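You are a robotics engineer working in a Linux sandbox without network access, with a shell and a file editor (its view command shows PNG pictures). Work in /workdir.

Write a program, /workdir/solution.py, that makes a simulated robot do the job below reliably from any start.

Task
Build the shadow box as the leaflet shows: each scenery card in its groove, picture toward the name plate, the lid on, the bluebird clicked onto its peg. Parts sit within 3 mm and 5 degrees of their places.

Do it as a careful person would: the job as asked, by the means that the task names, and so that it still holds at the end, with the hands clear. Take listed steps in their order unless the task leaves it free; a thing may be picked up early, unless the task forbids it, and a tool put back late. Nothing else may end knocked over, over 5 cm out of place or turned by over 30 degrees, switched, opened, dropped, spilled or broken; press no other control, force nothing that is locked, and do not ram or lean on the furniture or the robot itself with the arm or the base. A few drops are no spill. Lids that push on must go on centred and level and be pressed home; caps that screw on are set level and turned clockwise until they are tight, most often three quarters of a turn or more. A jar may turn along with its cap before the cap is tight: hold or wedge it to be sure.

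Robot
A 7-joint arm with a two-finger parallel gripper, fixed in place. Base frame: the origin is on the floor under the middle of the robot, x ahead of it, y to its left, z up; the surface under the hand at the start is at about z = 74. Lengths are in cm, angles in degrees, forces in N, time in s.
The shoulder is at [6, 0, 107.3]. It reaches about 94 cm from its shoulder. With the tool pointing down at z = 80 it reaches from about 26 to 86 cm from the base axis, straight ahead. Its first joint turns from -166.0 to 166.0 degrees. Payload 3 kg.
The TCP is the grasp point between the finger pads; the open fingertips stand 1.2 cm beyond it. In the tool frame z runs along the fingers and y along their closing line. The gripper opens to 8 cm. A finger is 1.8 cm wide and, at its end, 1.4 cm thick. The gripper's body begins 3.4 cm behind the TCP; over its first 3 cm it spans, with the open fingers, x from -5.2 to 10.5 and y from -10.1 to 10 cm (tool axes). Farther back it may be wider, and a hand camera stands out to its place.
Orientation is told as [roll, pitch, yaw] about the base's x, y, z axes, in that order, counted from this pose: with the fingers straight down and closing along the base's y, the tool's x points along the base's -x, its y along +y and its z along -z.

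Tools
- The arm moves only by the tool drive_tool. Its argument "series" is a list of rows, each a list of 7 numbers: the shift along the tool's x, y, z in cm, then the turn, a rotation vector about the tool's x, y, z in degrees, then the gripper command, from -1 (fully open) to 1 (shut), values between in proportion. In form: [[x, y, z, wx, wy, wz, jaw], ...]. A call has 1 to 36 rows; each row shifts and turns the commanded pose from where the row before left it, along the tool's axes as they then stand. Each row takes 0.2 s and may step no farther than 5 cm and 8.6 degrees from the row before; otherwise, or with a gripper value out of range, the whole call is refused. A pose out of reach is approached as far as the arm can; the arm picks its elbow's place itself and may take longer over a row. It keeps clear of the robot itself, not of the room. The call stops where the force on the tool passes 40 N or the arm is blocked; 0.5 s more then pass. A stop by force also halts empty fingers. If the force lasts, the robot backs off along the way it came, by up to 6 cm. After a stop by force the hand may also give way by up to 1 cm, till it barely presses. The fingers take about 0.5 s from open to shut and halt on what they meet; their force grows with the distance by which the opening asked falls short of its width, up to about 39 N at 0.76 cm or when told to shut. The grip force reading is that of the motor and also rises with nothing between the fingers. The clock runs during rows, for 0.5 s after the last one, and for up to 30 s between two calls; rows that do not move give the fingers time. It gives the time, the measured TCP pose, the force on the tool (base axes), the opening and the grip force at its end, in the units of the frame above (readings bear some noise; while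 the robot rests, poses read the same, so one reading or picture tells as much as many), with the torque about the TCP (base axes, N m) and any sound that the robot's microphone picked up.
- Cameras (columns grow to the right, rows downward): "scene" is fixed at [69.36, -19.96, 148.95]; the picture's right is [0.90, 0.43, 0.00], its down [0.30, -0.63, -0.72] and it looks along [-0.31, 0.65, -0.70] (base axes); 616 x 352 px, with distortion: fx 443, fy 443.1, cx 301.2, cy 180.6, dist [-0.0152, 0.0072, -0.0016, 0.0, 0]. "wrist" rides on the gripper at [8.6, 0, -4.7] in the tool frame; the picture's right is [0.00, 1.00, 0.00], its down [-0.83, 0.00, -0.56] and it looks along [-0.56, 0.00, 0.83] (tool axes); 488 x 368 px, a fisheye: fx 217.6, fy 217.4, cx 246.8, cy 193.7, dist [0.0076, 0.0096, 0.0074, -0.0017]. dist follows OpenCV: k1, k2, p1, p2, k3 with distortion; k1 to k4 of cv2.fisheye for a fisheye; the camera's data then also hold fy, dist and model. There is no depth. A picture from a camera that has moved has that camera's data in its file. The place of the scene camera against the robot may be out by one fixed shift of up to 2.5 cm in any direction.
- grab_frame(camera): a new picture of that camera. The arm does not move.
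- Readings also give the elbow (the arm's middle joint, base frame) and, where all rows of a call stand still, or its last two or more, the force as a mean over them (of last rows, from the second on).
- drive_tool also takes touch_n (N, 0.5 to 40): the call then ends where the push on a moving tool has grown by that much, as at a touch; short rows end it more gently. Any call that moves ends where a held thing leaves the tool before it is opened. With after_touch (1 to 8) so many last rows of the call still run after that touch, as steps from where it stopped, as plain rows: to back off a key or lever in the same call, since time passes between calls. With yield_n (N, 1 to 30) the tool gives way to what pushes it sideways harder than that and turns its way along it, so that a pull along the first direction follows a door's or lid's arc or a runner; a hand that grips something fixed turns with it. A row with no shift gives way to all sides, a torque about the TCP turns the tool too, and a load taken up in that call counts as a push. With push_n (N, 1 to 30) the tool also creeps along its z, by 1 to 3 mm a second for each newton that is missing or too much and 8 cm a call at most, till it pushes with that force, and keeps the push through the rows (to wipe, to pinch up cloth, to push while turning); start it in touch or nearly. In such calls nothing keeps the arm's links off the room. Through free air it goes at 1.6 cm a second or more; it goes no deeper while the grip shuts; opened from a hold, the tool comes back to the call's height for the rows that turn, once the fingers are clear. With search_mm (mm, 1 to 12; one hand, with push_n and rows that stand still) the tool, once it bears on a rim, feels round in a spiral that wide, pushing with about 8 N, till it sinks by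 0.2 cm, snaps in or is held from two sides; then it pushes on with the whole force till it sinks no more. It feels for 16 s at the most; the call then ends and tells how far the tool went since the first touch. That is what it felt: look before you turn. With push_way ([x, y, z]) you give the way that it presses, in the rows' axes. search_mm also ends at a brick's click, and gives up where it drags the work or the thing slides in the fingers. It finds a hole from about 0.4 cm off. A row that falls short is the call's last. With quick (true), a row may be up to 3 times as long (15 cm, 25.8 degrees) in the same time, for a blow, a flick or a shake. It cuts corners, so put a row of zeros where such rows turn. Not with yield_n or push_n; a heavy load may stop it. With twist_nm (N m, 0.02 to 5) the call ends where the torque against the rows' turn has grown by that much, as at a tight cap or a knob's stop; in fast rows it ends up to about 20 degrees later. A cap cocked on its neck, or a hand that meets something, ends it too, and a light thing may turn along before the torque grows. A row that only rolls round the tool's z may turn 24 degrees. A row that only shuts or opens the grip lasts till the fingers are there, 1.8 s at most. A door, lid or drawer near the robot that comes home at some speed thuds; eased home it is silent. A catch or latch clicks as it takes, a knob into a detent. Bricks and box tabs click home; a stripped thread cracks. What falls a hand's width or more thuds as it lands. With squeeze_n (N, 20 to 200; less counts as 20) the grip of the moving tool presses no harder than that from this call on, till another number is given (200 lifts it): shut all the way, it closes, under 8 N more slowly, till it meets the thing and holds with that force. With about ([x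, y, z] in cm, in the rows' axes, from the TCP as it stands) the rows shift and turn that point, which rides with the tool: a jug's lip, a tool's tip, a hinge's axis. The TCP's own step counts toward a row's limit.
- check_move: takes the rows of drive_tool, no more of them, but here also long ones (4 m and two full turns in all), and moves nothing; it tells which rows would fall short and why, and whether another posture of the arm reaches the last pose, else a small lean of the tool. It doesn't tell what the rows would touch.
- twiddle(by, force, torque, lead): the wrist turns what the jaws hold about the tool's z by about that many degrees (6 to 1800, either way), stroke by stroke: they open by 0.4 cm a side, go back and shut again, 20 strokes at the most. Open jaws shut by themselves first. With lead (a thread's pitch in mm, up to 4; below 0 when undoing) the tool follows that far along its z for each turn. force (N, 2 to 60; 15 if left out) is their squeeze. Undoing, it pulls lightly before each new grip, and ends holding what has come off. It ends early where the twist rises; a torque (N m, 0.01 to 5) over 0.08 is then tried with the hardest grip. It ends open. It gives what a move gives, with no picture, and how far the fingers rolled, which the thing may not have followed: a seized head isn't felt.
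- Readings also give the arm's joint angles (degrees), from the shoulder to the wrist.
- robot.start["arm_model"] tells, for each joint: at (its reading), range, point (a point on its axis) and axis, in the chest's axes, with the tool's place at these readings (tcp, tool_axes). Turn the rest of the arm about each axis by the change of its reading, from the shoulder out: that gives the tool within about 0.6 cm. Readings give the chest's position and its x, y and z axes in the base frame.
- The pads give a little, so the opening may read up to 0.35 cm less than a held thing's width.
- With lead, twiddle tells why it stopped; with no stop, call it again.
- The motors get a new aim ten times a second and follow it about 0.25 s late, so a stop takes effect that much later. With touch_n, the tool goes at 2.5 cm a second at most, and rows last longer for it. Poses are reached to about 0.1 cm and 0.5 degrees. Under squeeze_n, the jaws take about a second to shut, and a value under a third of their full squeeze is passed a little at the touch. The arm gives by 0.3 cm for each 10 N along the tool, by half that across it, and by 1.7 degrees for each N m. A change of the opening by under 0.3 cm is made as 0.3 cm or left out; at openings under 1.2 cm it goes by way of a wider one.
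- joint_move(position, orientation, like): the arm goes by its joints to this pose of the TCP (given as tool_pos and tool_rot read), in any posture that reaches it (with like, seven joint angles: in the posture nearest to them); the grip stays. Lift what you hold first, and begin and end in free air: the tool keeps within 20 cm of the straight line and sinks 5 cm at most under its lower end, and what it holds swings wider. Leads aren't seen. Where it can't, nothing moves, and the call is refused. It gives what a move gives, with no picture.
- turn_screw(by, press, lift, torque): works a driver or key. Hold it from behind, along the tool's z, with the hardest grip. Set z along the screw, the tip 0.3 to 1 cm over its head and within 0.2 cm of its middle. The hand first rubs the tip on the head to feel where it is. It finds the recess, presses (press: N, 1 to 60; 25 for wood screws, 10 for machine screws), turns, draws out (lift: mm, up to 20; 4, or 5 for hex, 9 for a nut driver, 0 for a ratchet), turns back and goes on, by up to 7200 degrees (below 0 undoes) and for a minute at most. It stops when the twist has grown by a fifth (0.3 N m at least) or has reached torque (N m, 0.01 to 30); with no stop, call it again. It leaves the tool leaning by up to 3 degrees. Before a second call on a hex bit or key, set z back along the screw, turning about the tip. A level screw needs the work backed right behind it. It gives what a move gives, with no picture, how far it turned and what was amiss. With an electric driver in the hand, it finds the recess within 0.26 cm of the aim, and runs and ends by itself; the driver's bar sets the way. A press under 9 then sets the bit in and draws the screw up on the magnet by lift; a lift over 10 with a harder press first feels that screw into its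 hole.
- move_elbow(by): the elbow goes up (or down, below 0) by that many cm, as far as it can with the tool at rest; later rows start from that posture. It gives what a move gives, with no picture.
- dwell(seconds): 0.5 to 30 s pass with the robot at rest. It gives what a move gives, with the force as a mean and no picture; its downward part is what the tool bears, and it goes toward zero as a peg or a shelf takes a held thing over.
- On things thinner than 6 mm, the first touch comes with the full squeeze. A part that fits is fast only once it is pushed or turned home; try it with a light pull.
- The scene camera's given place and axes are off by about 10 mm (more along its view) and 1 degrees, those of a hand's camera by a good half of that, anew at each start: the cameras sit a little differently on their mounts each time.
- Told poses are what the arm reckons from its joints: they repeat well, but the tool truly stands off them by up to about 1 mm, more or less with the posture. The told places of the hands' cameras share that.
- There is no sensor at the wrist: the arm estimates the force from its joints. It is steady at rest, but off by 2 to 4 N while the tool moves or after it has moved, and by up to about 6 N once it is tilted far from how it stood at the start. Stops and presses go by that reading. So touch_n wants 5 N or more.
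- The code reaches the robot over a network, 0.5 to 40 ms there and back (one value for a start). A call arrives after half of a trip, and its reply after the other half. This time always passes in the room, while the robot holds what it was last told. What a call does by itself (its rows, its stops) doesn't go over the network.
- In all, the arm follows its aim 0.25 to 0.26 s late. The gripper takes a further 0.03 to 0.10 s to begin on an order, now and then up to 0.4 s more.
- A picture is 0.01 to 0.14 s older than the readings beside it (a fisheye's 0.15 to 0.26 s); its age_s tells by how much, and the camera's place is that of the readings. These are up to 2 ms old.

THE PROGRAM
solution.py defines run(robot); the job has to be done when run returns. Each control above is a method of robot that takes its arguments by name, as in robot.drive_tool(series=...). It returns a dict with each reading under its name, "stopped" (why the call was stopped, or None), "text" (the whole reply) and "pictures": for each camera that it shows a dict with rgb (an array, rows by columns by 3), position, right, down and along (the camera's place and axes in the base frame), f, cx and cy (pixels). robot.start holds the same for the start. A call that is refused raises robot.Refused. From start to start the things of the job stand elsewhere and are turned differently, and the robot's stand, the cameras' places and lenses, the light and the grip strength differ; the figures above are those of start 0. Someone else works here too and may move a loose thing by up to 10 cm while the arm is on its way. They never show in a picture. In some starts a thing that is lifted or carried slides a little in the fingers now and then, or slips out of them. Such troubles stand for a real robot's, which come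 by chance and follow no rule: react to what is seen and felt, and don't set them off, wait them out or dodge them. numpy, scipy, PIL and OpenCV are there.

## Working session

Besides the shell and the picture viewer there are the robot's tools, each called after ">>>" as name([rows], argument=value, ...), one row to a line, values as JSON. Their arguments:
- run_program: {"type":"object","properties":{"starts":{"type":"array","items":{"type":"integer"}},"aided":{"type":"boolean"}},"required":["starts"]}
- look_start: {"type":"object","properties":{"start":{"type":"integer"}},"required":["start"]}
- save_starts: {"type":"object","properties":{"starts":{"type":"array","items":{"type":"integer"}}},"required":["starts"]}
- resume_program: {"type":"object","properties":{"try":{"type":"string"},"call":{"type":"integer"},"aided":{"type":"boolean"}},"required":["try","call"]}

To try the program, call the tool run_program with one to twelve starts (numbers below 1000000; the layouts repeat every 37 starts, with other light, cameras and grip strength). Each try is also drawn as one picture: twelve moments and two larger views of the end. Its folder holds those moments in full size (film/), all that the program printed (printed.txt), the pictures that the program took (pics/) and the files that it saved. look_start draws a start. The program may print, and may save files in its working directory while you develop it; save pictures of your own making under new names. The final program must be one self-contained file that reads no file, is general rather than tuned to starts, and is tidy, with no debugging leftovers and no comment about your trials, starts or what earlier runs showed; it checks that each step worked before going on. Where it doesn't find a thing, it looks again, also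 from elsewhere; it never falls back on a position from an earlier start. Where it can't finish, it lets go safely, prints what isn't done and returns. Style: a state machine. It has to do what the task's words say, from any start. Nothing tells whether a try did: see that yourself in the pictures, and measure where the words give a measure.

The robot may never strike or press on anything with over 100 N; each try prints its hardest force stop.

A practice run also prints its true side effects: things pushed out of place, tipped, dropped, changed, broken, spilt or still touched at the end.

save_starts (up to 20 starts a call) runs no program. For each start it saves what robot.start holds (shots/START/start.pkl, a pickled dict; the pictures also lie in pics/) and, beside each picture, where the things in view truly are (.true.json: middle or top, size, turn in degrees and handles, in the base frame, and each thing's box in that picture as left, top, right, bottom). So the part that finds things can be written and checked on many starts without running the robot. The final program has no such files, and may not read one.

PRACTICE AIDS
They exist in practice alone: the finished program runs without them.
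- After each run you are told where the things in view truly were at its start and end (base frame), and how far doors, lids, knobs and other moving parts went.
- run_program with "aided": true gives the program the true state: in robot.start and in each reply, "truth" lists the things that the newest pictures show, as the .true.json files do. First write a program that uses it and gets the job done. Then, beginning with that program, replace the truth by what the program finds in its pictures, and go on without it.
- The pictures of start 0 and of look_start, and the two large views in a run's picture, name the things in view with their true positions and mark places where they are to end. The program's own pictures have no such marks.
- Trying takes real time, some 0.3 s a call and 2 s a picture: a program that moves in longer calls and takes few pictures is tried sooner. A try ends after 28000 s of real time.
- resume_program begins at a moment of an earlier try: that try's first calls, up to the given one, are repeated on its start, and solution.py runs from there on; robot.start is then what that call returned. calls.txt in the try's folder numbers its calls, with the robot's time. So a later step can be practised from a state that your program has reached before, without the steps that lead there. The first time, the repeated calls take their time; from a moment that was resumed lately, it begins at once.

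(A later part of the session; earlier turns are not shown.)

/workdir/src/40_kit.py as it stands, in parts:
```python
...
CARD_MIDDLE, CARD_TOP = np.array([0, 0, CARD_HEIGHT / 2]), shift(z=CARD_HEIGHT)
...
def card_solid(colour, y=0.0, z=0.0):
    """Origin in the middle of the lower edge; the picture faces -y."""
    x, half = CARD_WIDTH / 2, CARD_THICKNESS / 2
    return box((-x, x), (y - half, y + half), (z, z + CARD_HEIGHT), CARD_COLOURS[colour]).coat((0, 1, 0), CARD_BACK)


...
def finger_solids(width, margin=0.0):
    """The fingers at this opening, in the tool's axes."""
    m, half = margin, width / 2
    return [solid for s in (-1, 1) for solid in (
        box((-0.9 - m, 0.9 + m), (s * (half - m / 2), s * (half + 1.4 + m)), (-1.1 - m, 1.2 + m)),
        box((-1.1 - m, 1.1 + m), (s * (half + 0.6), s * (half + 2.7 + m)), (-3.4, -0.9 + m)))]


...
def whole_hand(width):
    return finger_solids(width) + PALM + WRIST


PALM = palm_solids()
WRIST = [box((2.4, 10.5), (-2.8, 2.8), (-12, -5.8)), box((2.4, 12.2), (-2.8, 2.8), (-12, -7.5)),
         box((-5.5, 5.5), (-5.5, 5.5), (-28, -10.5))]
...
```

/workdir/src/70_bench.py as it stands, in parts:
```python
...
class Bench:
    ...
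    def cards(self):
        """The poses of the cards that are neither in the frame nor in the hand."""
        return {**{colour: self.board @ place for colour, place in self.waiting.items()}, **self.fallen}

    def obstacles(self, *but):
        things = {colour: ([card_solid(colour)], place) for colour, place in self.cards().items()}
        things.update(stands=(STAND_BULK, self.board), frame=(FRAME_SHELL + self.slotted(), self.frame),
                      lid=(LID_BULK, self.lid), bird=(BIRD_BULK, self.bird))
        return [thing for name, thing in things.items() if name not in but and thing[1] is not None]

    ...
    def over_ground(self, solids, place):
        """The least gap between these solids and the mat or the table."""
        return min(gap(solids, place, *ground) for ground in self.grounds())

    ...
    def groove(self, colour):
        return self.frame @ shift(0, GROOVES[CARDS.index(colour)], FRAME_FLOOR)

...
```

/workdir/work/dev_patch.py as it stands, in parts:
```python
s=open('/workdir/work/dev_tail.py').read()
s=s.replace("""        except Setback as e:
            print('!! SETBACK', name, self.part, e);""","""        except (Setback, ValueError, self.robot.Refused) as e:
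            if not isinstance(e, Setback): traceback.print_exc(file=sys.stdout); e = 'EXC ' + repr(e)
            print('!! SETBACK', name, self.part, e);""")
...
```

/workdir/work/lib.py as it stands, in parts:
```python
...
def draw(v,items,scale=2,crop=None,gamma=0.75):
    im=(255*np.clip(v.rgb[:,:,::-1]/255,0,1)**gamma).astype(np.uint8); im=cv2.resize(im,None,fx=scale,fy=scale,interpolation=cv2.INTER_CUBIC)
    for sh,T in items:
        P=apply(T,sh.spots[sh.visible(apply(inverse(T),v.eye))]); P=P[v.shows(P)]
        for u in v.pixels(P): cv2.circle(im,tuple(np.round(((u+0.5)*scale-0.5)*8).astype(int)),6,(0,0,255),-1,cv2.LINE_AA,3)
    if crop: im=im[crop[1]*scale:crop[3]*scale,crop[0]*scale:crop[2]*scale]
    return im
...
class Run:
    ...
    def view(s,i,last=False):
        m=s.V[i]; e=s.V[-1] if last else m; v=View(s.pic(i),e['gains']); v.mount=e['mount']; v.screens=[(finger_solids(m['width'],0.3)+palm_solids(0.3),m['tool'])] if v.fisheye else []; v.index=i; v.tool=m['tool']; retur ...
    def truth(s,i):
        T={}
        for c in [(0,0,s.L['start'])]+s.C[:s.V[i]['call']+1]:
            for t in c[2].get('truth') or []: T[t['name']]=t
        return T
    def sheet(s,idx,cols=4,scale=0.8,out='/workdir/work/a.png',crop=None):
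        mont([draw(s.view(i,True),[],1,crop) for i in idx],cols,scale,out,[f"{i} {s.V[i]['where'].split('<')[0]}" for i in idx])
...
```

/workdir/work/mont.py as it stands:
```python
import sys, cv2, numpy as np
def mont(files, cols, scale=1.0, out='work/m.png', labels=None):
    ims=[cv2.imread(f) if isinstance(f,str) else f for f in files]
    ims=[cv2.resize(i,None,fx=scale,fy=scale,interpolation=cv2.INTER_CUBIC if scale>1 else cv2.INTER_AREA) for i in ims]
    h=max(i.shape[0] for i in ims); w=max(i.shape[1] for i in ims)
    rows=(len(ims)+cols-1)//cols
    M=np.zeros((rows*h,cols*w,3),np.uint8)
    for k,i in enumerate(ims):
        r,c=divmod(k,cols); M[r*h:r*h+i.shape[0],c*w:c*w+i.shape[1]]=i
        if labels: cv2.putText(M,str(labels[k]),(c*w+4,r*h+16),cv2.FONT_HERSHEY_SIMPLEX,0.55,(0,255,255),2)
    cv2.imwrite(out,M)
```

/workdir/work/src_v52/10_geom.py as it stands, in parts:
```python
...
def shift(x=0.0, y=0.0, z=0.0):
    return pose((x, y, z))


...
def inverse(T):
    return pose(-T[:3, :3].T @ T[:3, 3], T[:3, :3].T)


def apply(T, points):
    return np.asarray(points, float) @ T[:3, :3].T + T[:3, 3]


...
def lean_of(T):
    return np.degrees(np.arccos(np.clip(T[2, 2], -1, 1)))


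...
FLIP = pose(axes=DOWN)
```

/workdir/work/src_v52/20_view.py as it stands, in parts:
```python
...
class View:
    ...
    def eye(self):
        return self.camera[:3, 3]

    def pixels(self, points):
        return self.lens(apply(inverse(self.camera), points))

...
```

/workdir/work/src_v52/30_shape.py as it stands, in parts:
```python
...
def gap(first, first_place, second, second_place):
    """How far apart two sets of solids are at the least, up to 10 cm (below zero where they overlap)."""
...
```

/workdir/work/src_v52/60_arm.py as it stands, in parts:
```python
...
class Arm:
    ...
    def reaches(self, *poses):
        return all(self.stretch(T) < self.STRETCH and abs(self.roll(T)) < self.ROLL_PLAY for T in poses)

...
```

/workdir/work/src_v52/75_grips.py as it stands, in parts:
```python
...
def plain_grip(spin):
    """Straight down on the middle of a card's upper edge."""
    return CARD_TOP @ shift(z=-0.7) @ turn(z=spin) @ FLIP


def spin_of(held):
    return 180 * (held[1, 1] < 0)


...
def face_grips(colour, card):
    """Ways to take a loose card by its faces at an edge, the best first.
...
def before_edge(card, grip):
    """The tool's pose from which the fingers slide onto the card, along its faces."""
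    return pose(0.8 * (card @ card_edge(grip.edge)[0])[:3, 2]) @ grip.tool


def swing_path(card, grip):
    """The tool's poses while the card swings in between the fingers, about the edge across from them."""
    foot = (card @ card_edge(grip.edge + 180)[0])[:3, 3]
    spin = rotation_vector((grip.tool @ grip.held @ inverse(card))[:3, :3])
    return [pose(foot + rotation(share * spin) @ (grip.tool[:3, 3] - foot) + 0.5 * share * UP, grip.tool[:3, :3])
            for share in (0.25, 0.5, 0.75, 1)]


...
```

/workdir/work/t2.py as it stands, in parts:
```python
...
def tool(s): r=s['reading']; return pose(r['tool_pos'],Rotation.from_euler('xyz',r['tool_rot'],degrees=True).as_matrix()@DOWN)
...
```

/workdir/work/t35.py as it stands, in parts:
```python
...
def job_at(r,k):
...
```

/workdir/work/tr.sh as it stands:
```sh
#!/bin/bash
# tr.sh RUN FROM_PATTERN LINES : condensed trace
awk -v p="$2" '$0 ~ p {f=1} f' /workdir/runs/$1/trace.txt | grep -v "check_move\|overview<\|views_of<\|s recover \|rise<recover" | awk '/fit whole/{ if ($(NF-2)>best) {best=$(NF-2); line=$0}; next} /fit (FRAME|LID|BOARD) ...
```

>>> run_program(starts=[3,8,11,14,18,21,25,33], aided=true)

```text
start 3: the program ran to its end; ended at 757 s after 388 calls; force stops 0; side effects: none; picture: runs/055_start3/film.png
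truly, at the start (base frame, cm): shadow box frame middle [46.4, 38.5, 80.7], turned -40.0 degrees; blue scenery card middle [28.4, 78.0, 79.9], turned -45.0 degrees; purple scenery card middle [29.8, 56.8, 79.9], turned -45.0 degrees; teal scenery card middle [18.5, 68.1, 79.9], turned -45.0 degrees; green scenery card middle [39.7, 66.6, 79.9], turned -45.0 degrees; brown scenery card middle [24.7, 51.7, 79.9], turned -45.0 degrees; yellow scenery card middle [23.5, 73.0, 79.9], turned -45.0 degrees; red scenery card middle [34.6, 61.6, 79.9], turned -45.0 degrees; shadow box lid middle [55.9, 19.6, 77.1], turned -134.0 degrees; wooden bluebird middle [72.7, 16.2, 75.9], turned 170.0 degrees; shadow box project board middle [45.3, 46.1, 75.2], turned -45.0 degrees
truly, at the end (base frame, cm): shadow box frame middle [46.4, 38.6, 80.7], turned -39.0 degrees; blue scenery card middle [51.5, 44.8, 81.5], turned -39.0 degrees; purple scenery card middle [50.0, 42.9, 81.5], turned -39.0 degrees; teal scenery card middle [48.4, 41.1, 81.5], turned -39.0 degrees; green scenery card middle [47.0, 39.2, 81.5], turned -39.0 degrees; brown scenery card middle [30.5, 49.1, 81.4], turned -132.0 degrees; yellow scenery card middle [23.4, 73.0, 79.9], turned -45.0 degrees; red scenery card middle [34.6, 61.5, 79.9], turned -45.0 degrees; shadow box lid middle [55.9, 19.6, 77.1], turned -134.0 degrees; wooden bluebird middle [72.7, 16.2, 75.9], turned 170.0 degrees; shadow box project board middle [45.3, 46.1, 75.2], turned -45.0 degrees
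{'brown': [0.7576448693187893]} [0.39528680785463843, 0.6344048079054975]
Not done: brown, yellow, red, lid, bird
SETBACKS [('slot_card', 'brown', 'dropped on purpose'), ('find_card', 'brown', 'the card is not in sight'), ('find_card', 'brown', 'the card is not in sight'), ('find_card', 'brown', 'the card is not in sight'), ('find_card', 'brown', 'the card is not in sight'), ('pinch_card', 'brown', 'the fingers did not get hold'), ('pinch_card', 'brown', 'the fingers did not get hold'), ('pick_card', 'brown', 'the card is not in its stand')] heard []
cpu 244 s, calls 388, views 120

start 8: the program ran to its end; ended at 596 s after 325 calls; force stops 0; side effects: none; picture: runs/055_start8/film.png
truly, at the start (base frame, cm): shadow box frame middle [34.2, 50.7, 80.7], turned -47.0 degrees; blue scenery card middle [18.2, 82.8, 79.9], turned -47.0 degrees; purple scenery card middle [18.7, 61.5, 79.9], turned -47.0 degrees; teal scenery card middle [7.9, 73.3, 79.9], turned -47.0 degrees; green scenery card middle [29.0, 71.0, 79.9], turned -47.0 degrees; brown scenery card middle [13.4, 56.7, 79.9], turned -47.0 degrees; yellow scenery card middle [13.0, 78.1, 79.9], turned -47.0 degrees; red scenery card middle [23.7, 66.1, 79.9], turned -47.0 degrees; shadow box lid middle [46.1, 34.1, 77.1], turned -58.0 degrees; wooden bluebird middle [59.5, 21.0, 75.9], turned 143.0 degrees; shadow box project board middle [33.8, 50.3, 75.2], turned -47.0 degrees
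truly, at the end (base frame, cm): shadow box frame middle [34.3, 50.7, 80.7], turned -47.0 degrees; blue scenery card middle [40.2, 56.2, 81.5], turned -47.0 degrees; purple scenery card middle [26.2, 62.6, 79.9], turned -47.0 degrees; teal scenery card middle [36.7, 52.9, 81.5], turned -47.0 degrees; green scenery card middle [35.0, 51.3, 81.5], turned -47.0 degrees; brown scenery card middle [33.1, 49.7, 81.5], turned -47.0 degrees; yellow scenery card middle [31.4, 48.1, 81.5], turned -47.0 degrees; red scenery card middle [24.0, 66.5, 79.9], turned -47.0 degrees; shadow box lid middle [46.1, 34.1, 77.1], turned -58.0 degrees; wooden bluebird middle [59.5, 21.1, 75.9], turned 143.0 degrees; shadow box project board middle [33.8, 50.3, 75.2], turned -47.0 degrees; shadow box leaflet middle [57.9, 71.7, 87.3], turned -36.0 degrees
{'purple': [0.5504500690195642]} [0.37952933328784677, 0.39807909494709226]
Not done: purple, red, lid, bird
SETBACKS [('slot_card', 'purple', 'dropped on purpose'), ('pick_card', 'red', 'the fingers did not get hold'), ('pick_card', 'red', 'the fingers did not get hold'), ('pick_card', 'red', 'the fingers did not get hold'), ('pick_card', 'red', 'the fingers did not get hold'), ('pick_card', 'red', 'the fingers did not get hold'), ('pick_card', 'red', 'the fingers did not get hold'), ('pick_card', 'red', 'the fingers did not get hold'), ('pick_card', 'red', 'the fingers did not get hold')] heard [('slot_card', 'thud')]
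cpu 74 s, calls 325, views 84

start 11: the program ran to its end; ended at 929 s after 496 calls; force stops 0; side effects: none; picture: runs/055_start11/film.png
truly, at the start (base frame, cm): shadow box frame middle [51.9, 48.8, 80.7], turned -45.0 degrees; blue scenery card middle [34.6, 80.3, 79.9], turned -45.0 degrees; purple scenery card middle [36.0, 59.1, 79.9], turned -45.0 degrees; teal scenery card middle [24.7, 70.4, 79.9], turned -45.0 degrees; green scenery card middle [45.9, 68.9, 79.9], turned -45.0 degrees; brown scenery card middle [30.9, 54.0, 79.9], turned -45.0 degrees; yellow scenery card middle [29.7, 75.4, 79.9], turned -45.0 degrees; red scenery card middle [40.8, 63.9, 79.9], turned -45.0 degrees; shadow box lid middle [67.5, 38.1, 77.1], turned -52.0 degrees; wooden bluebird middle [64.0, 18.4, 75.9], turned 66.0 degrees; shadow box project board middle [51.5, 48.4, 75.2], turned -45.0 degrees
truly, at the end (base frame, cm): shadow box frame middle [52.0, 49.0, 80.7], turned -45.0 degrees; blue scenery card middle [57.7, 54.7, 81.5], turned -45.0 degrees; purple scenery card middle [56.0, 53.1, 81.5], turned -45.0 degrees; teal scenery card middle [54.4, 51.4, 81.5], turned -45.0 degrees; green scenery card middle [52.6, 49.8, 81.5], turned -45.0 degrees; brown scenery card middle [50.9, 48.1, 81.5], turned -45.0 degrees; yellow scenery card middle [49.2, 46.3, 81.5], turned -46.0 degrees; red scenery card middle [47.5, 44.7, 81.5], turned -45.0 degrees; shadow box lid middle [52.6, 49.7, 88.0], turned -45.0 degrees; wooden bluebird middle [52.6, 49.7, 91.1], turned -45.0 degrees; shadow box project board middle [51.5, 48.4, 75.2], turned -45.0 degrees; shadow box leaflet middle [79.2, 66.9, 87.3], turned -53.0 degrees
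{'yellow': [0.8114224333135455]} [0.7870509632809368, 0.33245623145226344]
The shadow box is built.
SETBACKS [('regrip_card', 'yellow', 'dropped on purpose'), ('set_down_bird', 'bird', 'stopped in row 16: the held thing left the tool; the commanded pose is'), ('set_down_bird', 'bird', 'stopped in row 25: the held thing left the tool; the commanded pose is'), ('set_down_bird', 'bird', 'stopped in row 34: the held thing left the tool; the commanded pose is'), ('set_down_bird', 'bird', 'stopped in row 23: the held thing left the tool; the commanded pose is'), ('peg_bird', 'bird', 'stopped in row 7: the held thing left the tool; the commanded pose is '), ('peg_bird', 'bird', 'dropped on purpose')] heard [('regrip_card', 'thud'), ('set_down_bird', 'thud'), ('set_down_bird', 'thud'), ('set_down_bird', 'thud'), ('peg_bird', 'thud'), ('peg_bird', 'thud'), ('seek<peg_bird', 'snap')]
cpu 78 s, calls 496, views 116

start 14: the program ran to its end; ended at 644 s after 317 calls; force stops 0; side effects: scene hills on the floor; picture: runs/055_start14/film.png
truly, at the start (base frame, cm): shadow box frame middle [59.2, -1.4, 80.7], turned -6.0 degrees; blue scenery card middle [73.3, 34.1, 79.9], turned -89.0 degrees; purple scenery card middle [59.5, 17.9, 79.9], turned -89.0 degrees; teal scenery card middle [59.3, 33.9, 79.9], turned -89.0 degrees; green scenery card middle [73.5, 18.1, 79.9], turned -89.0 degrees; brown scenery card middle [52.3, 17.9, 79.9], turned -89.0 degrees; yellow scenery card middle [66.3, 34.0, 79.9], turned -89.0 degrees; red scenery card middle [66.3, 18.0, 79.9], turned -89.0 degrees; shadow box lid middle [65.4, -21.5, 77.1], turned -89.0 degrees; wooden bluebird middle [61.1, -39.9, 75.9], turned -55.0 degrees; shadow box project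 board middle [63.2, -0.5, 75.2], turned -89.0 degrees
truly, at the end (base frame, cm): shadow box frame middle [59.1, -1.5, 80.7], turned -5.0 degrees; blue scenery card middle [59.9, 6.5, 81.5], turned -5.0 degrees; purple scenery card middle [48.4, 23.8, 0.1], turned -89.0 degrees; teal scenery card middle [59.3, 33.9, 79.9], turned -89.0 degrees; green scenery card middle [73.5, 18.1, 79.9], turned -89.0 degrees; brown scenery card middle [52.6, 17.9, 79.9], turned -89.0 degrees; yellow scenery card middle [66.3, 34.0, 79.9], turned -89.0 degrees; red scenery card middle [66.2, 18.0, 79.9], turned -89.0 degrees; shadow box lid middle [65.4, -21.5, 77.1], turned -89.0 degrees; wooden bluebird middle [61.1, -40.0, 75.9], turned -55.0 degrees; shadow box project board middle [63.2, -0.5, 75.2], turned -89.0 degrees
{'purple': [0.7938959426132691]} [0.5493392870743121, 0.3766280239938071]
Not done: purple, teal, green, brown, yellow, red, lid, bird
SETBACKS [('slot_card', 'purple', 'dropped on purpose'), ('find_card', 'purple', 'the card is not in sight'), ('find_card', 'purple', 'the card is not in sight'), ('find_card', 'purple', 'the card is not in sight'), ('find_card', 'purple', 'the card is not in sight'), ('find_card', 'purple', 'the card is not in sight'), ('find_card', 'purple', 'the card is not in sight'), ('find_card', 'purple', 'the card is not in sight')] heard [('slot_card', 'thud')]
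cpu 238 s, calls 317, views 109

start 18: the program ran to its end; ended at 853 s after 451 calls; force stops 0; side effects: none; picture: runs/055_start18/film.png
truly, at the start (base frame, cm): shadow box frame middle [37.0, 40.5, 80.7], turned 134.0 degrees; blue scenery card middle [22.0, 70.9, 79.9], turned -45.0 degrees; purple scenery card middle [23.4, 49.7, 79.9], turned -45.0 degrees; teal scenery card middle [12.1, 61.0, 79.9], turned -45.0 degrees; green scenery card middle [33.3, 59.6, 79.9], turned -45.0 degrees; brown scenery card middle [18.3, 44.7, 79.9], turned -45.0 degrees; yellow scenery card middle [17.0, 66.0, 79.9], turned -45.0 degrees; red scenery card middle [28.2, 54.5, 79.9], turned -45.0 degrees; shadow box lid middle [48.3, 14.2, 77.1], turned 38.0 degrees; wooden bluebird middle [35.9, 21.3, 75.8], turned 3.0 degrees; shadow box project board middle [38.9, 39.1, 75.2], turned -45.0 degrees
truly, at the end (base frame, cm): shadow box frame middle [37.2, 40.5, 80.7], turned 134.0 degrees; blue scenery card middle [31.4, 34.9, 81.5], turned 134.0 degrees; purple scenery card middle [33.1, 36.6, 81.5], turned 134.0 degrees; teal scenery card middle [34.8, 38.3, 81.5], turned 134.0 degrees; green scenery card middle [36.5, 40.0, 81.5], turned 134.0 degrees; brown scenery card middle [38.2, 41.6, 81.5], turned 134.0 degrees; yellow scenery card middle [40.0, 43.3, 81.5], turned 134.0 degrees; red scenery card middle [41.6, 44.9, 81.5], turned 134.0 degrees; shadow box lid middle [36.5, 40.0, 88.0], turned -46.0 degrees; wooden bluebird middle [36.5, 40.0, 91.1], turned 134.0 degrees; shadow box project board middle [38.9, 39.1, 75.2], turned -45.0 degrees; shadow box leaflet middle [58.3, 60.0, 87.3], turned -41.0 degrees
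{'teal': [0.3957240176035695]} [0.6811123640151326, 0.714263089810164]
The shadow box is built.
SETBACKS [('survey', 'blue', 'the frame is not where it was'), ('slot_card', 'teal', 'dropped on purpose'), ('lift_card', 'teal', 'a pose is out of reach'), ('recover', 'teal', 'a pose is out of reach'), ('lift_card', 'teal', 'a pose is out of reach'), ('recover', 'teal', 'a pose is out of reach'), ('peg_bird', 'bird', 'dropped on purpose'), ('peg_bird', 'bird', 'dropped on purpose')] heard [('slot_card', 'thud'), ('peg_bird', 'thud'), ('feel<peg_bird', 'snap')]
cpu 103 s, calls 451, views 111

start 21: the program ran to its end; ended at 772 s after 410 calls; force stops 0; side effects: none; picture: runs/055_start21/film.png
truly, at the start (base frame, cm): shadow box frame middle [38.8, 51.0, 80.7], turned 138.0 degrees; blue scenery card middle [23.5, 80.9, 79.9], turned -44.0 degrees; purple scenery card middle [25.4, 59.7, 79.9], turned -44.0 degrees; teal scenery card middle [13.8, 70.7, 79.9], turned -44.0 degrees; green scenery card middle [35.1, 69.8, 79.9], turned -44.0 degrees; brown scenery card middle [20.5, 54.5, 79.9], turned -43.0 degrees; yellow scenery card middle [18.7, 75.8, 79.9], turned -44.0 degrees; red scenery card middle [30.1, 64.6, 79.9], turned -44.0 degrees; shadow box lid middle [58.0, 30.0, 77.1], turned 113.0 degrees; wooden bluebird middle [66.6, 17.5, 75.9], turned 23.0 degrees
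truly, at the end (base frame, cm): shadow box frame middle [38.7, 50.3, 80.7], turned 139.0 degrees; blue scenery card middle [33.5, 44.1, 81.5], turned 139.0 degrees; purple scenery card middle [35.0, 45.9, 81.5], turned 139.0 degrees; teal scenery card middle [36.6, 47.7, 81.5], turned 139.0 degrees; green scenery card middle [41.9, 53.4, 76.6], turned -137.0 degrees; brown scenery card middle [39.7, 51.5, 81.7], turned 139.0 degrees; yellow scenery card middle [41.2, 53.3, 81.7], turned 139.0 degrees; red scenery card middle [42.7, 55.1, 81.7], turned 139.0 degrees; shadow box lid middle [58.0, 30.0, 77.1], turned 113.0 degrees; wooden bluebird middle [66.6, 17.5, 75.9], turned 23.0 degrees; shadow box project board middle [41.3, 49.5, 75.2], turned -44.0 degrees; shadow box leaflet middle [55.1, 79.3, 87.3], turned -39.0 degrees
{'green': [0.6277201160625471]} [0.5739358944545374, 0.45015448616263076]
Not done: green, lid, bird
SETBACKS [('slot_card', 'green', 'dropped on purpose'), ('check_card', 'yellow', 'the card is not in its groove'), ('postpone_card', 'green', 'there is no way to take the card'), ('postpone_card', 'green', 'there is no way to take the card'), ('find_card', 'green', 'the card is not in sight'), ('postpone_card', 'green', 'there is no way to take the card'), ('find_card', 'green', 'the card is not in sight'), ('find_card', 'green', 'the card is not in sight'), ('postpone_card', 'green', 'there is no way to take the card')] heard [('slot_card', 'thud')]
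cpu 200 s, calls 410, views 126

start 25: the program ran to its end; ended at 695 s after 416 calls; force stops 0; side effects: none; picture: runs/055_start25/film.png
truly, at the start (base frame, cm): shadow box frame middle [35.9, 29.2, 80.7], turned -57.0 degrees; blue scenery card middle [21.9, 67.3, 79.9], turned -42.0 degrees; purple scenery card middle [24.4, 46.2, 79.9], turned -42.0 degrees; teal scenery card middle [12.5, 56.9, 79.9], turned -42.0 degrees; green scenery card middle [33.8, 56.6, 79.9], turned -42.0 degrees; brown scenery card middle [19.7, 40.9, 79.9], turned -42.0 degrees; yellow scenery card middle [17.2, 62.1, 79.9], turned -42.0 degrees; red scenery card middle [29.0, 51.3, 79.9], turned -42.0 degrees; shadow box lid middle [57.5, 23.9, 77.1], turned -42.0 degrees; wooden bluebird middle [52.8, 6.5, 75.9], turned -176.0 degrees; shadow box project board middle [40.6, 36.4, 75.2], turned -42.0 degrees
truly, at the end (base frame, cm): shadow box frame middle [35.9, 29.2, 80.7], turned -57.0 degrees; blue scenery card middle [42.7, 33.6, 81.5], turned -57.0 degrees; purple scenery card middle [40.6, 32.3, 81.5], turned -57.0 degrees; teal scenery card middle [38.6, 31.1, 81.5], turned -57.0 degrees; green scenery card middle [36.6, 29.8, 81.5], turned -57.0 degrees; brown scenery card middle [34.6, 28.5, 81.5], turned -57.0 degrees; yellow scenery card middle [32.6, 27.2, 81.5], turned -57.0 degrees; red scenery card middle [30.6, 25.8, 81.5], turned -57.0 degrees; shadow box lid middle [36.7, 29.7, 88.0], turned -58.0 degrees; wooden bluebird middle [47.5, 22.3, 76.7], turned -106.0 degrees; shadow box project board middle [40.6, 36.5, 75.2], turned -42.0 degrees
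{'yellow': [0.6396299431328649]} [0.647990767968655, 0.6427118533450498]
Not done: bird
SETBACKS [('slot_card', 'yellow', 'dropped on purpose'), ('peg_bird', 'bird', 'dropped on purpose'), ('pick_bird', 'bird', 'there is no room to take the bird'), ('find_bird', 'bird', 'the bird is not in sight'), ('pick_bird', 'bird', 'there is no room to take the bird'), ('pick_bird', 'bird', 'there is no room to take the bird'), ('pick_bird', 'bird', 'there is no room to take the bird'), ('pick_bird', 'bird', 'there is no room to take the bird'), ('find_bird', 'bird', 'the bird is not in sight')] heard [('slot_card', 'thud'), ('peg_bird', 'thud')]
cpu 63 s, calls 416, views 118

start 33: the program ran to its end; ended at 689 s after 400 calls; force stops 1, the hardest at 40 N; side effects: none; picture: runs/055_start33/film.png
truly, at the start (base frame, cm): shadow box frame middle [33.9, 43.6, 80.7], turned -59.0 degrees; blue scenery card middle [22.1, 81.5, 79.9], turned -45.0 degrees; purple scenery card middle [23.6, 60.3, 79.9], turned -45.0 degrees; teal scenery card middle [12.2, 71.5, 79.9], turned -45.0 degrees; green scenery card middle [33.4, 70.2, 79.9], turned -45.0 degrees; brown scenery card middle [18.6, 55.2, 79.9], turned -45.0 degrees; yellow scenery card middle [17.1, 76.5, 79.9], turned -45.0 degrees; red scenery card middle [28.4, 65.1, 79.9], turned -45.0 degrees; shadow box lid middle [55.6, 36.4, 77.1], turned -45.0 degrees; wooden bluebird middle [48.6, 25.8, 75.9], turned 125.0 degrees; shadow box project board middle [39.2, 49.7, 75.2], turned -45.0 degrees
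truly, at the end (base frame, cm): shadow box frame middle [34.1, 43.6, 80.7], turned -59.0 degrees; blue scenery card middle [41.0, 47.9, 81.5], turned -59.0 degrees; purple scenery card middle [39.0, 46.6, 81.5], turned -59.0 degrees; teal scenery card middle [36.9, 45.4, 81.5], turned -59.0 degrees; green scenery card middle [34.8, 44.1, 81.5], turned -59.0 degrees; brown scenery card middle [32.8, 42.9, 81.5], turned -59.0 degrees; yellow scenery card middle [30.8, 41.7, 81.5], turned -59.0 degrees; red scenery card middle [28.7, 40.4, 81.5], turned -59.0 degrees; shadow box lid middle [34.9, 44.2, 88.0], turned -59.0 degrees; wooden bluebird middle [47.6, 35.3, 76.7], turned -108.0 degrees; shadow box project board middle [39.2, 49.8, 75.2], turned -45.0 degrees
{'yellow': [0.27157043233690303]} [0.3811744487060939, 0.508589957476248]
Not done: bird
SETBACKS [('slot_card', 'yellow', 'dropped on purpose'), ('pick_card', 'red', 'stopped in row 1: the force on the tool passed its limit at 40 N (the '), ('peg_bird', 'bird', 'dropped on purpose'), ('peg_bird', 'bird', 'dropped on purpose'), ('pick_bird', 'bird', 'there is no room to take the bird'), ('pick_bird', 'bird', 'there is no room to take the bird'), ('pick_bird', 'bird', 'there is no room to take the bird'), ('pick_bird', 'bird', 'there is no room to take the bird'), ('pick_bird', 'bird', 'there is no room to take the bird'), ('pick_bird', 'bird', 'there is no room to take the bird')] heard [('slot_card', 'thud'), ('peg_bird', 'thud'), ('peg_bird', 'thud')]
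cpu 76 s, calls 400, views 108
```

```bash
cd /workdir
cd work; cat > t90.py <<'E'
from lib import *
ims=[]
for name,c in (('055_start3','brown'),('055_start8','purple'),('055_start21','green')):
    r=Run(name); S=r.L['states']; k=[s[0] for s in S].index('find_card')
    idx=[i for i,m in enumerate(r.V) if m['call']>=S[k][1] and 'views_of' in m['where']][:3]
    t=r.truth(idx[-1])[c+' scenery card']; print(name,k,idx,t['centre'],t.get('tilt'),t['yaw'])
    for i in idx:
        v=r.view(i); u=v.pixels(np.array([t['centre']]))[0].astype(int); u=np.clip(u,(90,75),(398,293))
        ims.append(draw(v,[],2,(u[0]-90,u[1]-75,u[0]+90,u[1]+75)))
mont(ims,3,1.0,'/workdir/work/a.png',['']*12)
E
python3 t90.py; ./tr.sh 055_start3 "SETBACK slot_card" 200 | grep "fit whole\|SETBACK" | cut -c1-150 | head -16;  ./tr.sh 055_start8 "SETBACK slot_card" 60 | grep "fit whole\|SETBACK\|^==" | cut -c1-150 | head -6
```

```text
055_start3 18 [36, 37, 38] [30.5, 49.1, 81.4] 90 -132.0
055_start8 9 [21, 22, 23] [25.5, 61.9, 79.5] 25 -47.0
055_start21 15 [31, 32, 33] [42.1, 53.7, 76.6] 90 -138.0
!! SETBACK slot_card brown dropped on purpose
  fit whole brown v[39, 40, 41] search_card at [22.79 75.63 74.03] yaw -43.76 lean 7.08 moved [-1.05  0.46 -0.42  2.05  1.39  0.29] score 0.62 n 204
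  fit whole brown v[42, 43, 44] close_sighting at [23.1  74.07 74.46] yaw 134.03 lean 2.94 moved [ 0.1  -0.12 -0.07 -0.3  -0.88  0.4 ] score 0.57 n 23
!! SETBACK find_card brown the card is not in sight
  fit whole brown v[54, 55, 56] close_sighting at [34.66 61.75 75.04] yaw -45.48 lean 3.12 moved [-0.53 -0.12 -0.49  1.08 -4.07  2.59] score 0.73 n 55
  fit whole brown v[54, 55, 56, 57] close_sighting at [34.04 62.55 75.3 ] yaw -45.72 lean 3.31 moved [ 0.44  0.15  0.44  3.08  1.19 -0.67] score 0.48 
!! SETBACK find_card brown the card is not in sight
  fit whole brown v[67, 68, 69] close_sighting at [52.27 65.6  73.6 ] yaw -41.67 lean 36.38 moved [ 0.36 -0.37  0.61 -0.64 -2.43 -0.95] score 0.65 n 1
!! SETBACK find_card brown the card is not in sight
  fit whole brown v[76, 77, 78] search_card at [32.   64.31 75.  ] yaw -44.18 lean 10.25 moved [-2.26 -0.07  0.12  2.1  10.03  0.74] score 0.69 n 713
!! SETBACK find_card brown the card is not in sight
  fit whole brown v[91, 92, 93] close_sighting at [51.73 65.09 74.28] yaw 137.11 lean 26.39 moved [ 0.36 -1.84 -0.47 -6.55 -3.29 10.4 ] score 0.68 n 1
!! SETBACK pinch_card brown the fingers did not get hold
  fit whole brown v[100, 101, 102] search_card at [51.95 65.62 74.36] yaw 132.26 lean 24.86 moved [-0.02  0.11  0.12 -1.6   0.26 -1.97] score 0.61 n 1
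!! SETBACK pinch_card brown the fingers did not get hold
  fit whole brown v[112, 113, 114] search_card at [23.62 72.91 75.28] yaw 134.90 lean 0.40 moved [ 0.73 -0.1  -0.68 -2.34  2.58  2.01] score 0.81 n 41
!! SETBACK slot_card purple dropped on purpose
== [8] recover purple @64
== [9] find_card purple @74
  fit whole purple v[21, 22, 23] close_sighting at [24.08 60.44 74.88] yaw -46.70 lean 24.22 moved [ 0.    0.   -0.    0.01 -0.    0.02] score 0.91 n 
== [10] lift_card purple @83
== [11] pinch_card purple @83
```

View /workdir/work/a.png

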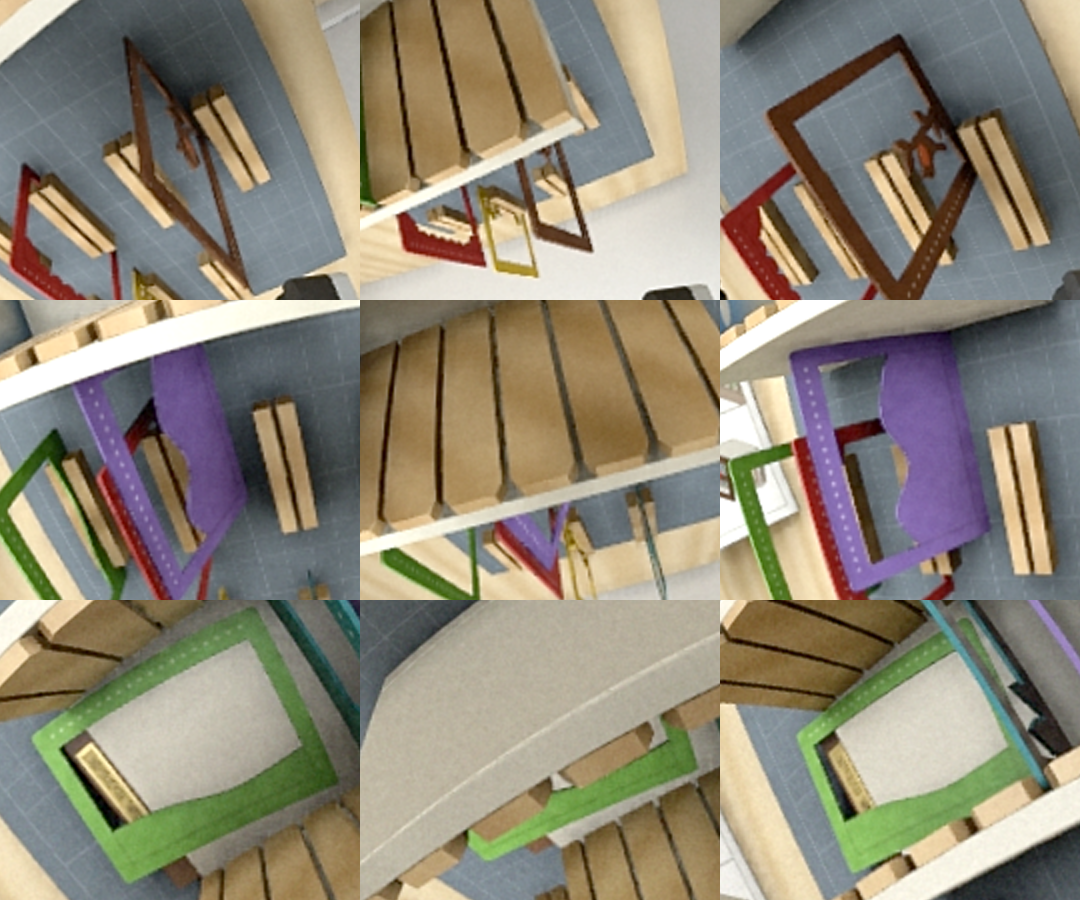

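```bash
cd /workdir/work; sed -n 79,117p ../src/75_grips.py; grep -n "^KEEP_OUT\|^PALM\|^WRIST\|^STAND_GRIPS\|^CARD_FACES" -A1 ../src/*.py | cut -d: -f3- | cut -c1-150 | grep -v "^--\|^$" | head; cat > t91.py <<'E'
from t35 import *
import collections
r=Run(sys.argv[1]); job=job_at(r,int(sys.argv[2])); arm,bench,c=job.arm,job.bench,job.part; card=bench.fallen[c]
print(c,'in board',apply(inverse(bench.board)@card,CARD_MIDDLE),lean_of(card),'frame',(inverse(bench.board)@bench.frame)[:3,3])
names=[n for n in [*bench.cards(),'stands','frame','lid','bird']]
def who(solids,T,*but):
    d={n:gap(solids,T,*t) for n,t in zip([n for n in names if n not in but],bench.obstacles(*but))}; n=min(d,key=d.get); return n,d[n]
cnt=collections.Counter(); near=[]
for g in face_grips(c,card):
    why=[]
    if not arm.reaches(bench.groove(c)@plain_grip(spin_of(g.held))): why.append(('groove',-9))
    if gap(PALM+WRIST,np.eye(4),[card_solid(c)],g.held)<=0.3: why.append(('self',-9))
    if bench.over_ground(finger_solids(g.opening),g.tool)<=0.1: why.append(('ground',-9))
    if not why:
        for T in (g.tool,before_edge(card,g)):
            if not arm.reaches(T,T@shift(z=-4),shift(z=12)@T): why.append(('reach',-9))
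            for z in (0,2):
                n,d=who(whole_hand(g.opening),T@shift(z=-z),c)
                if d<=0.2: why.append(('hand '+n,d))
            for z in (0,4):
                n,d=who(whole_hand(g.opening),shift(z=z)@T@shift(z=-4))
                if d<=0.3: why.append(('back '+n,d))
        for T in swing_path(card,g):
            n,d=who(whole_hand(0.2),T,c)
            if d<=0.2: why.append(('swing '+n,d))
    w=min(why,key=lambda x:x[1]) if why else ('ok',1); cnt[w[0]]+=1
    near.append((round(w[1],2),w[0],inverse(g.held)[:3,3].round(1).tolist(),round(lean_of(g.tool@FLIP)),round(g.cost,1)))
print(cnt); [print(x) for x in sorted(near,reverse=True)[:6]]
E
python3 t91.py 055_start8 10
```

```text
def face_grips(colour, card):
    """Ways to take a loose card by its faces at an edge, the best first.

    The fingers may come at a skew from the side that looks up. As they rise, the card swings in between them.
    """
    side, grips = 1 if card[2, 1] > 0 else -1, []
    for angle, skew, lean, offset in product(CARD_EDGES, SKEWS, (0, 15, -15, 30, -30, 45, -45), (0, 0.5, -0.5, 1, -1)):
        if lean * offset < 0:
            continue
        edge, length, _ = card_edge(angle)
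        cos, sin, depth = np.cos(np.radians(skew)), np.sin(np.radians(skew)), SKEWS[skew]
        if skew and colour != "blue":
            depth = ((CARD_STILE if angle else CARD_RAIL) - 0.2) * cos - CARD_THICKNESS / 2 * sin
        width, swing = (depth * sin + CARD_THICKNESS) / cos, turn(x=-side * skew)
        cost = skew / 15 + abs(lean) / 15 + 2 * abs(offset) + abs(angle) / 25
        for opening, spin in product((max(2.4, width + 1.2),) if skew else (2.4, NARROW), (0, 180)):
            tool = (card @ edge @ shift(offset * (length / 2 - 1.1), -side * CARD_THICKNESS / 2) @ swing
                    @ shift(0, side * width / 2, -depth / 2) @ turn(y=lean) @ shift(z=1.2 - depth / 2)
                    @ turn(z=spin) @ FLIP)
            held, tilt = centred(inverse(tool) @ card @ edge @ swing @ inverse(edge)), lean_of(tool @ FLIP)
            if tilt < 76:
                strain = max(tilt - 45, 0) / 20 + (opening == NARROW) / 2
                grips.append(Grip(cost + strain, tool, held, opening, width, angle))
    return sorted(grips, key=lambda grip: grip.cost)


def before_edge(card, grip):
    """The tool's pose from which the fingers slide onto the card, along its faces."""
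    return pose(0.8 * (card @ card_edge(grip.edge)[0])[:3, 2]) @ grip.tool


def swing_path(card, grip):
    """The tool's poses while the card swings in between the fingers, about the edge across from them."""
    foot = (card @ card_edge(grip.edge + 180)[0])[:3, 3]
    spin = rotation_vector((grip.tool @ grip.held @ inverse(card))[:3, :3])
    return [pose(foot + rotation(share * spin) @ (grip.tool[:3, 3] - foot) + 0.5 * share * UP, grip.tool[:3, :3])
            for share in (0.25, 0.5, 0.75, 1)]


PALM = palm_solids()
WRIST = [box((2.4, 10.5), (-2.8, 2.8), (-12, -5.8)), box((2.4, 12.2), (-2.8, 2.8), (-12, -7.5)),
../src/40_kit.py-164-         box((-5.5, 5.5), (-5.5, 5.5), (-28, -10.5))]
KEEP_OUT = [Solid([(19, -1), (38, 26), (50, 26), (50, -1)], 0, -36, 36),
../src/40_kit.py-180-            box((54, 80), (-20, 50), (-1, 7)), box((-120, -51), (-90, 50), (-1, 60))]
CARD_FACES = (0.06, 0.4)  # the widths that the fingers may read on a card
../src/75_grips.py-8-SHUT = 0.03  # under this width the fingers hold nothing
STAND_GRIPS = ((0, 0, 0), (0, 4, 12), (0, 4.5, 20), (0, 5.2, 32), (1.2, 5.4, 33), (2.2, 5.6, 34))
../src/75_grips.py-14-
purple in board [-14.11   1.71   4.62] 24.23542249654447 frame [0.03 1.55 0.03]
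Counter({'hand frame': 151, 'reach': 139, 'swing red': 55, 'hand green': 26, 'back frame': 26, 'self': 22, 'hand yellow': 21, 'swing brown': 16, 'hand teal': 11, 'swing yellow': 7, 'hand red': 5, 'ground': 4, 'swing frame': 3, 'back teal': 2})
(np.float64(0.17), 'swing brown', [-2.7, 0.0, 10.4], 21, 4.0)
(np.float64(0.17), 'swing brown', [-5.4, 0.0, 10.4], 21, 5.0)
(np.float64(0.16), 'swing brown', [2.7, 0.0, 10.4], 21, 4.0)
(np.float64(0.16), 'swing brown', [-0.0, 0.0, 10.4], 21, 3.0)
(np.float64(0.03), 'hand frame', [5.4, 0.0, 10.1], 9, 3.0)
(np.float64(0.03), 'hand frame', [5.4, 0.0, 10.1], 9, 3.0)
```

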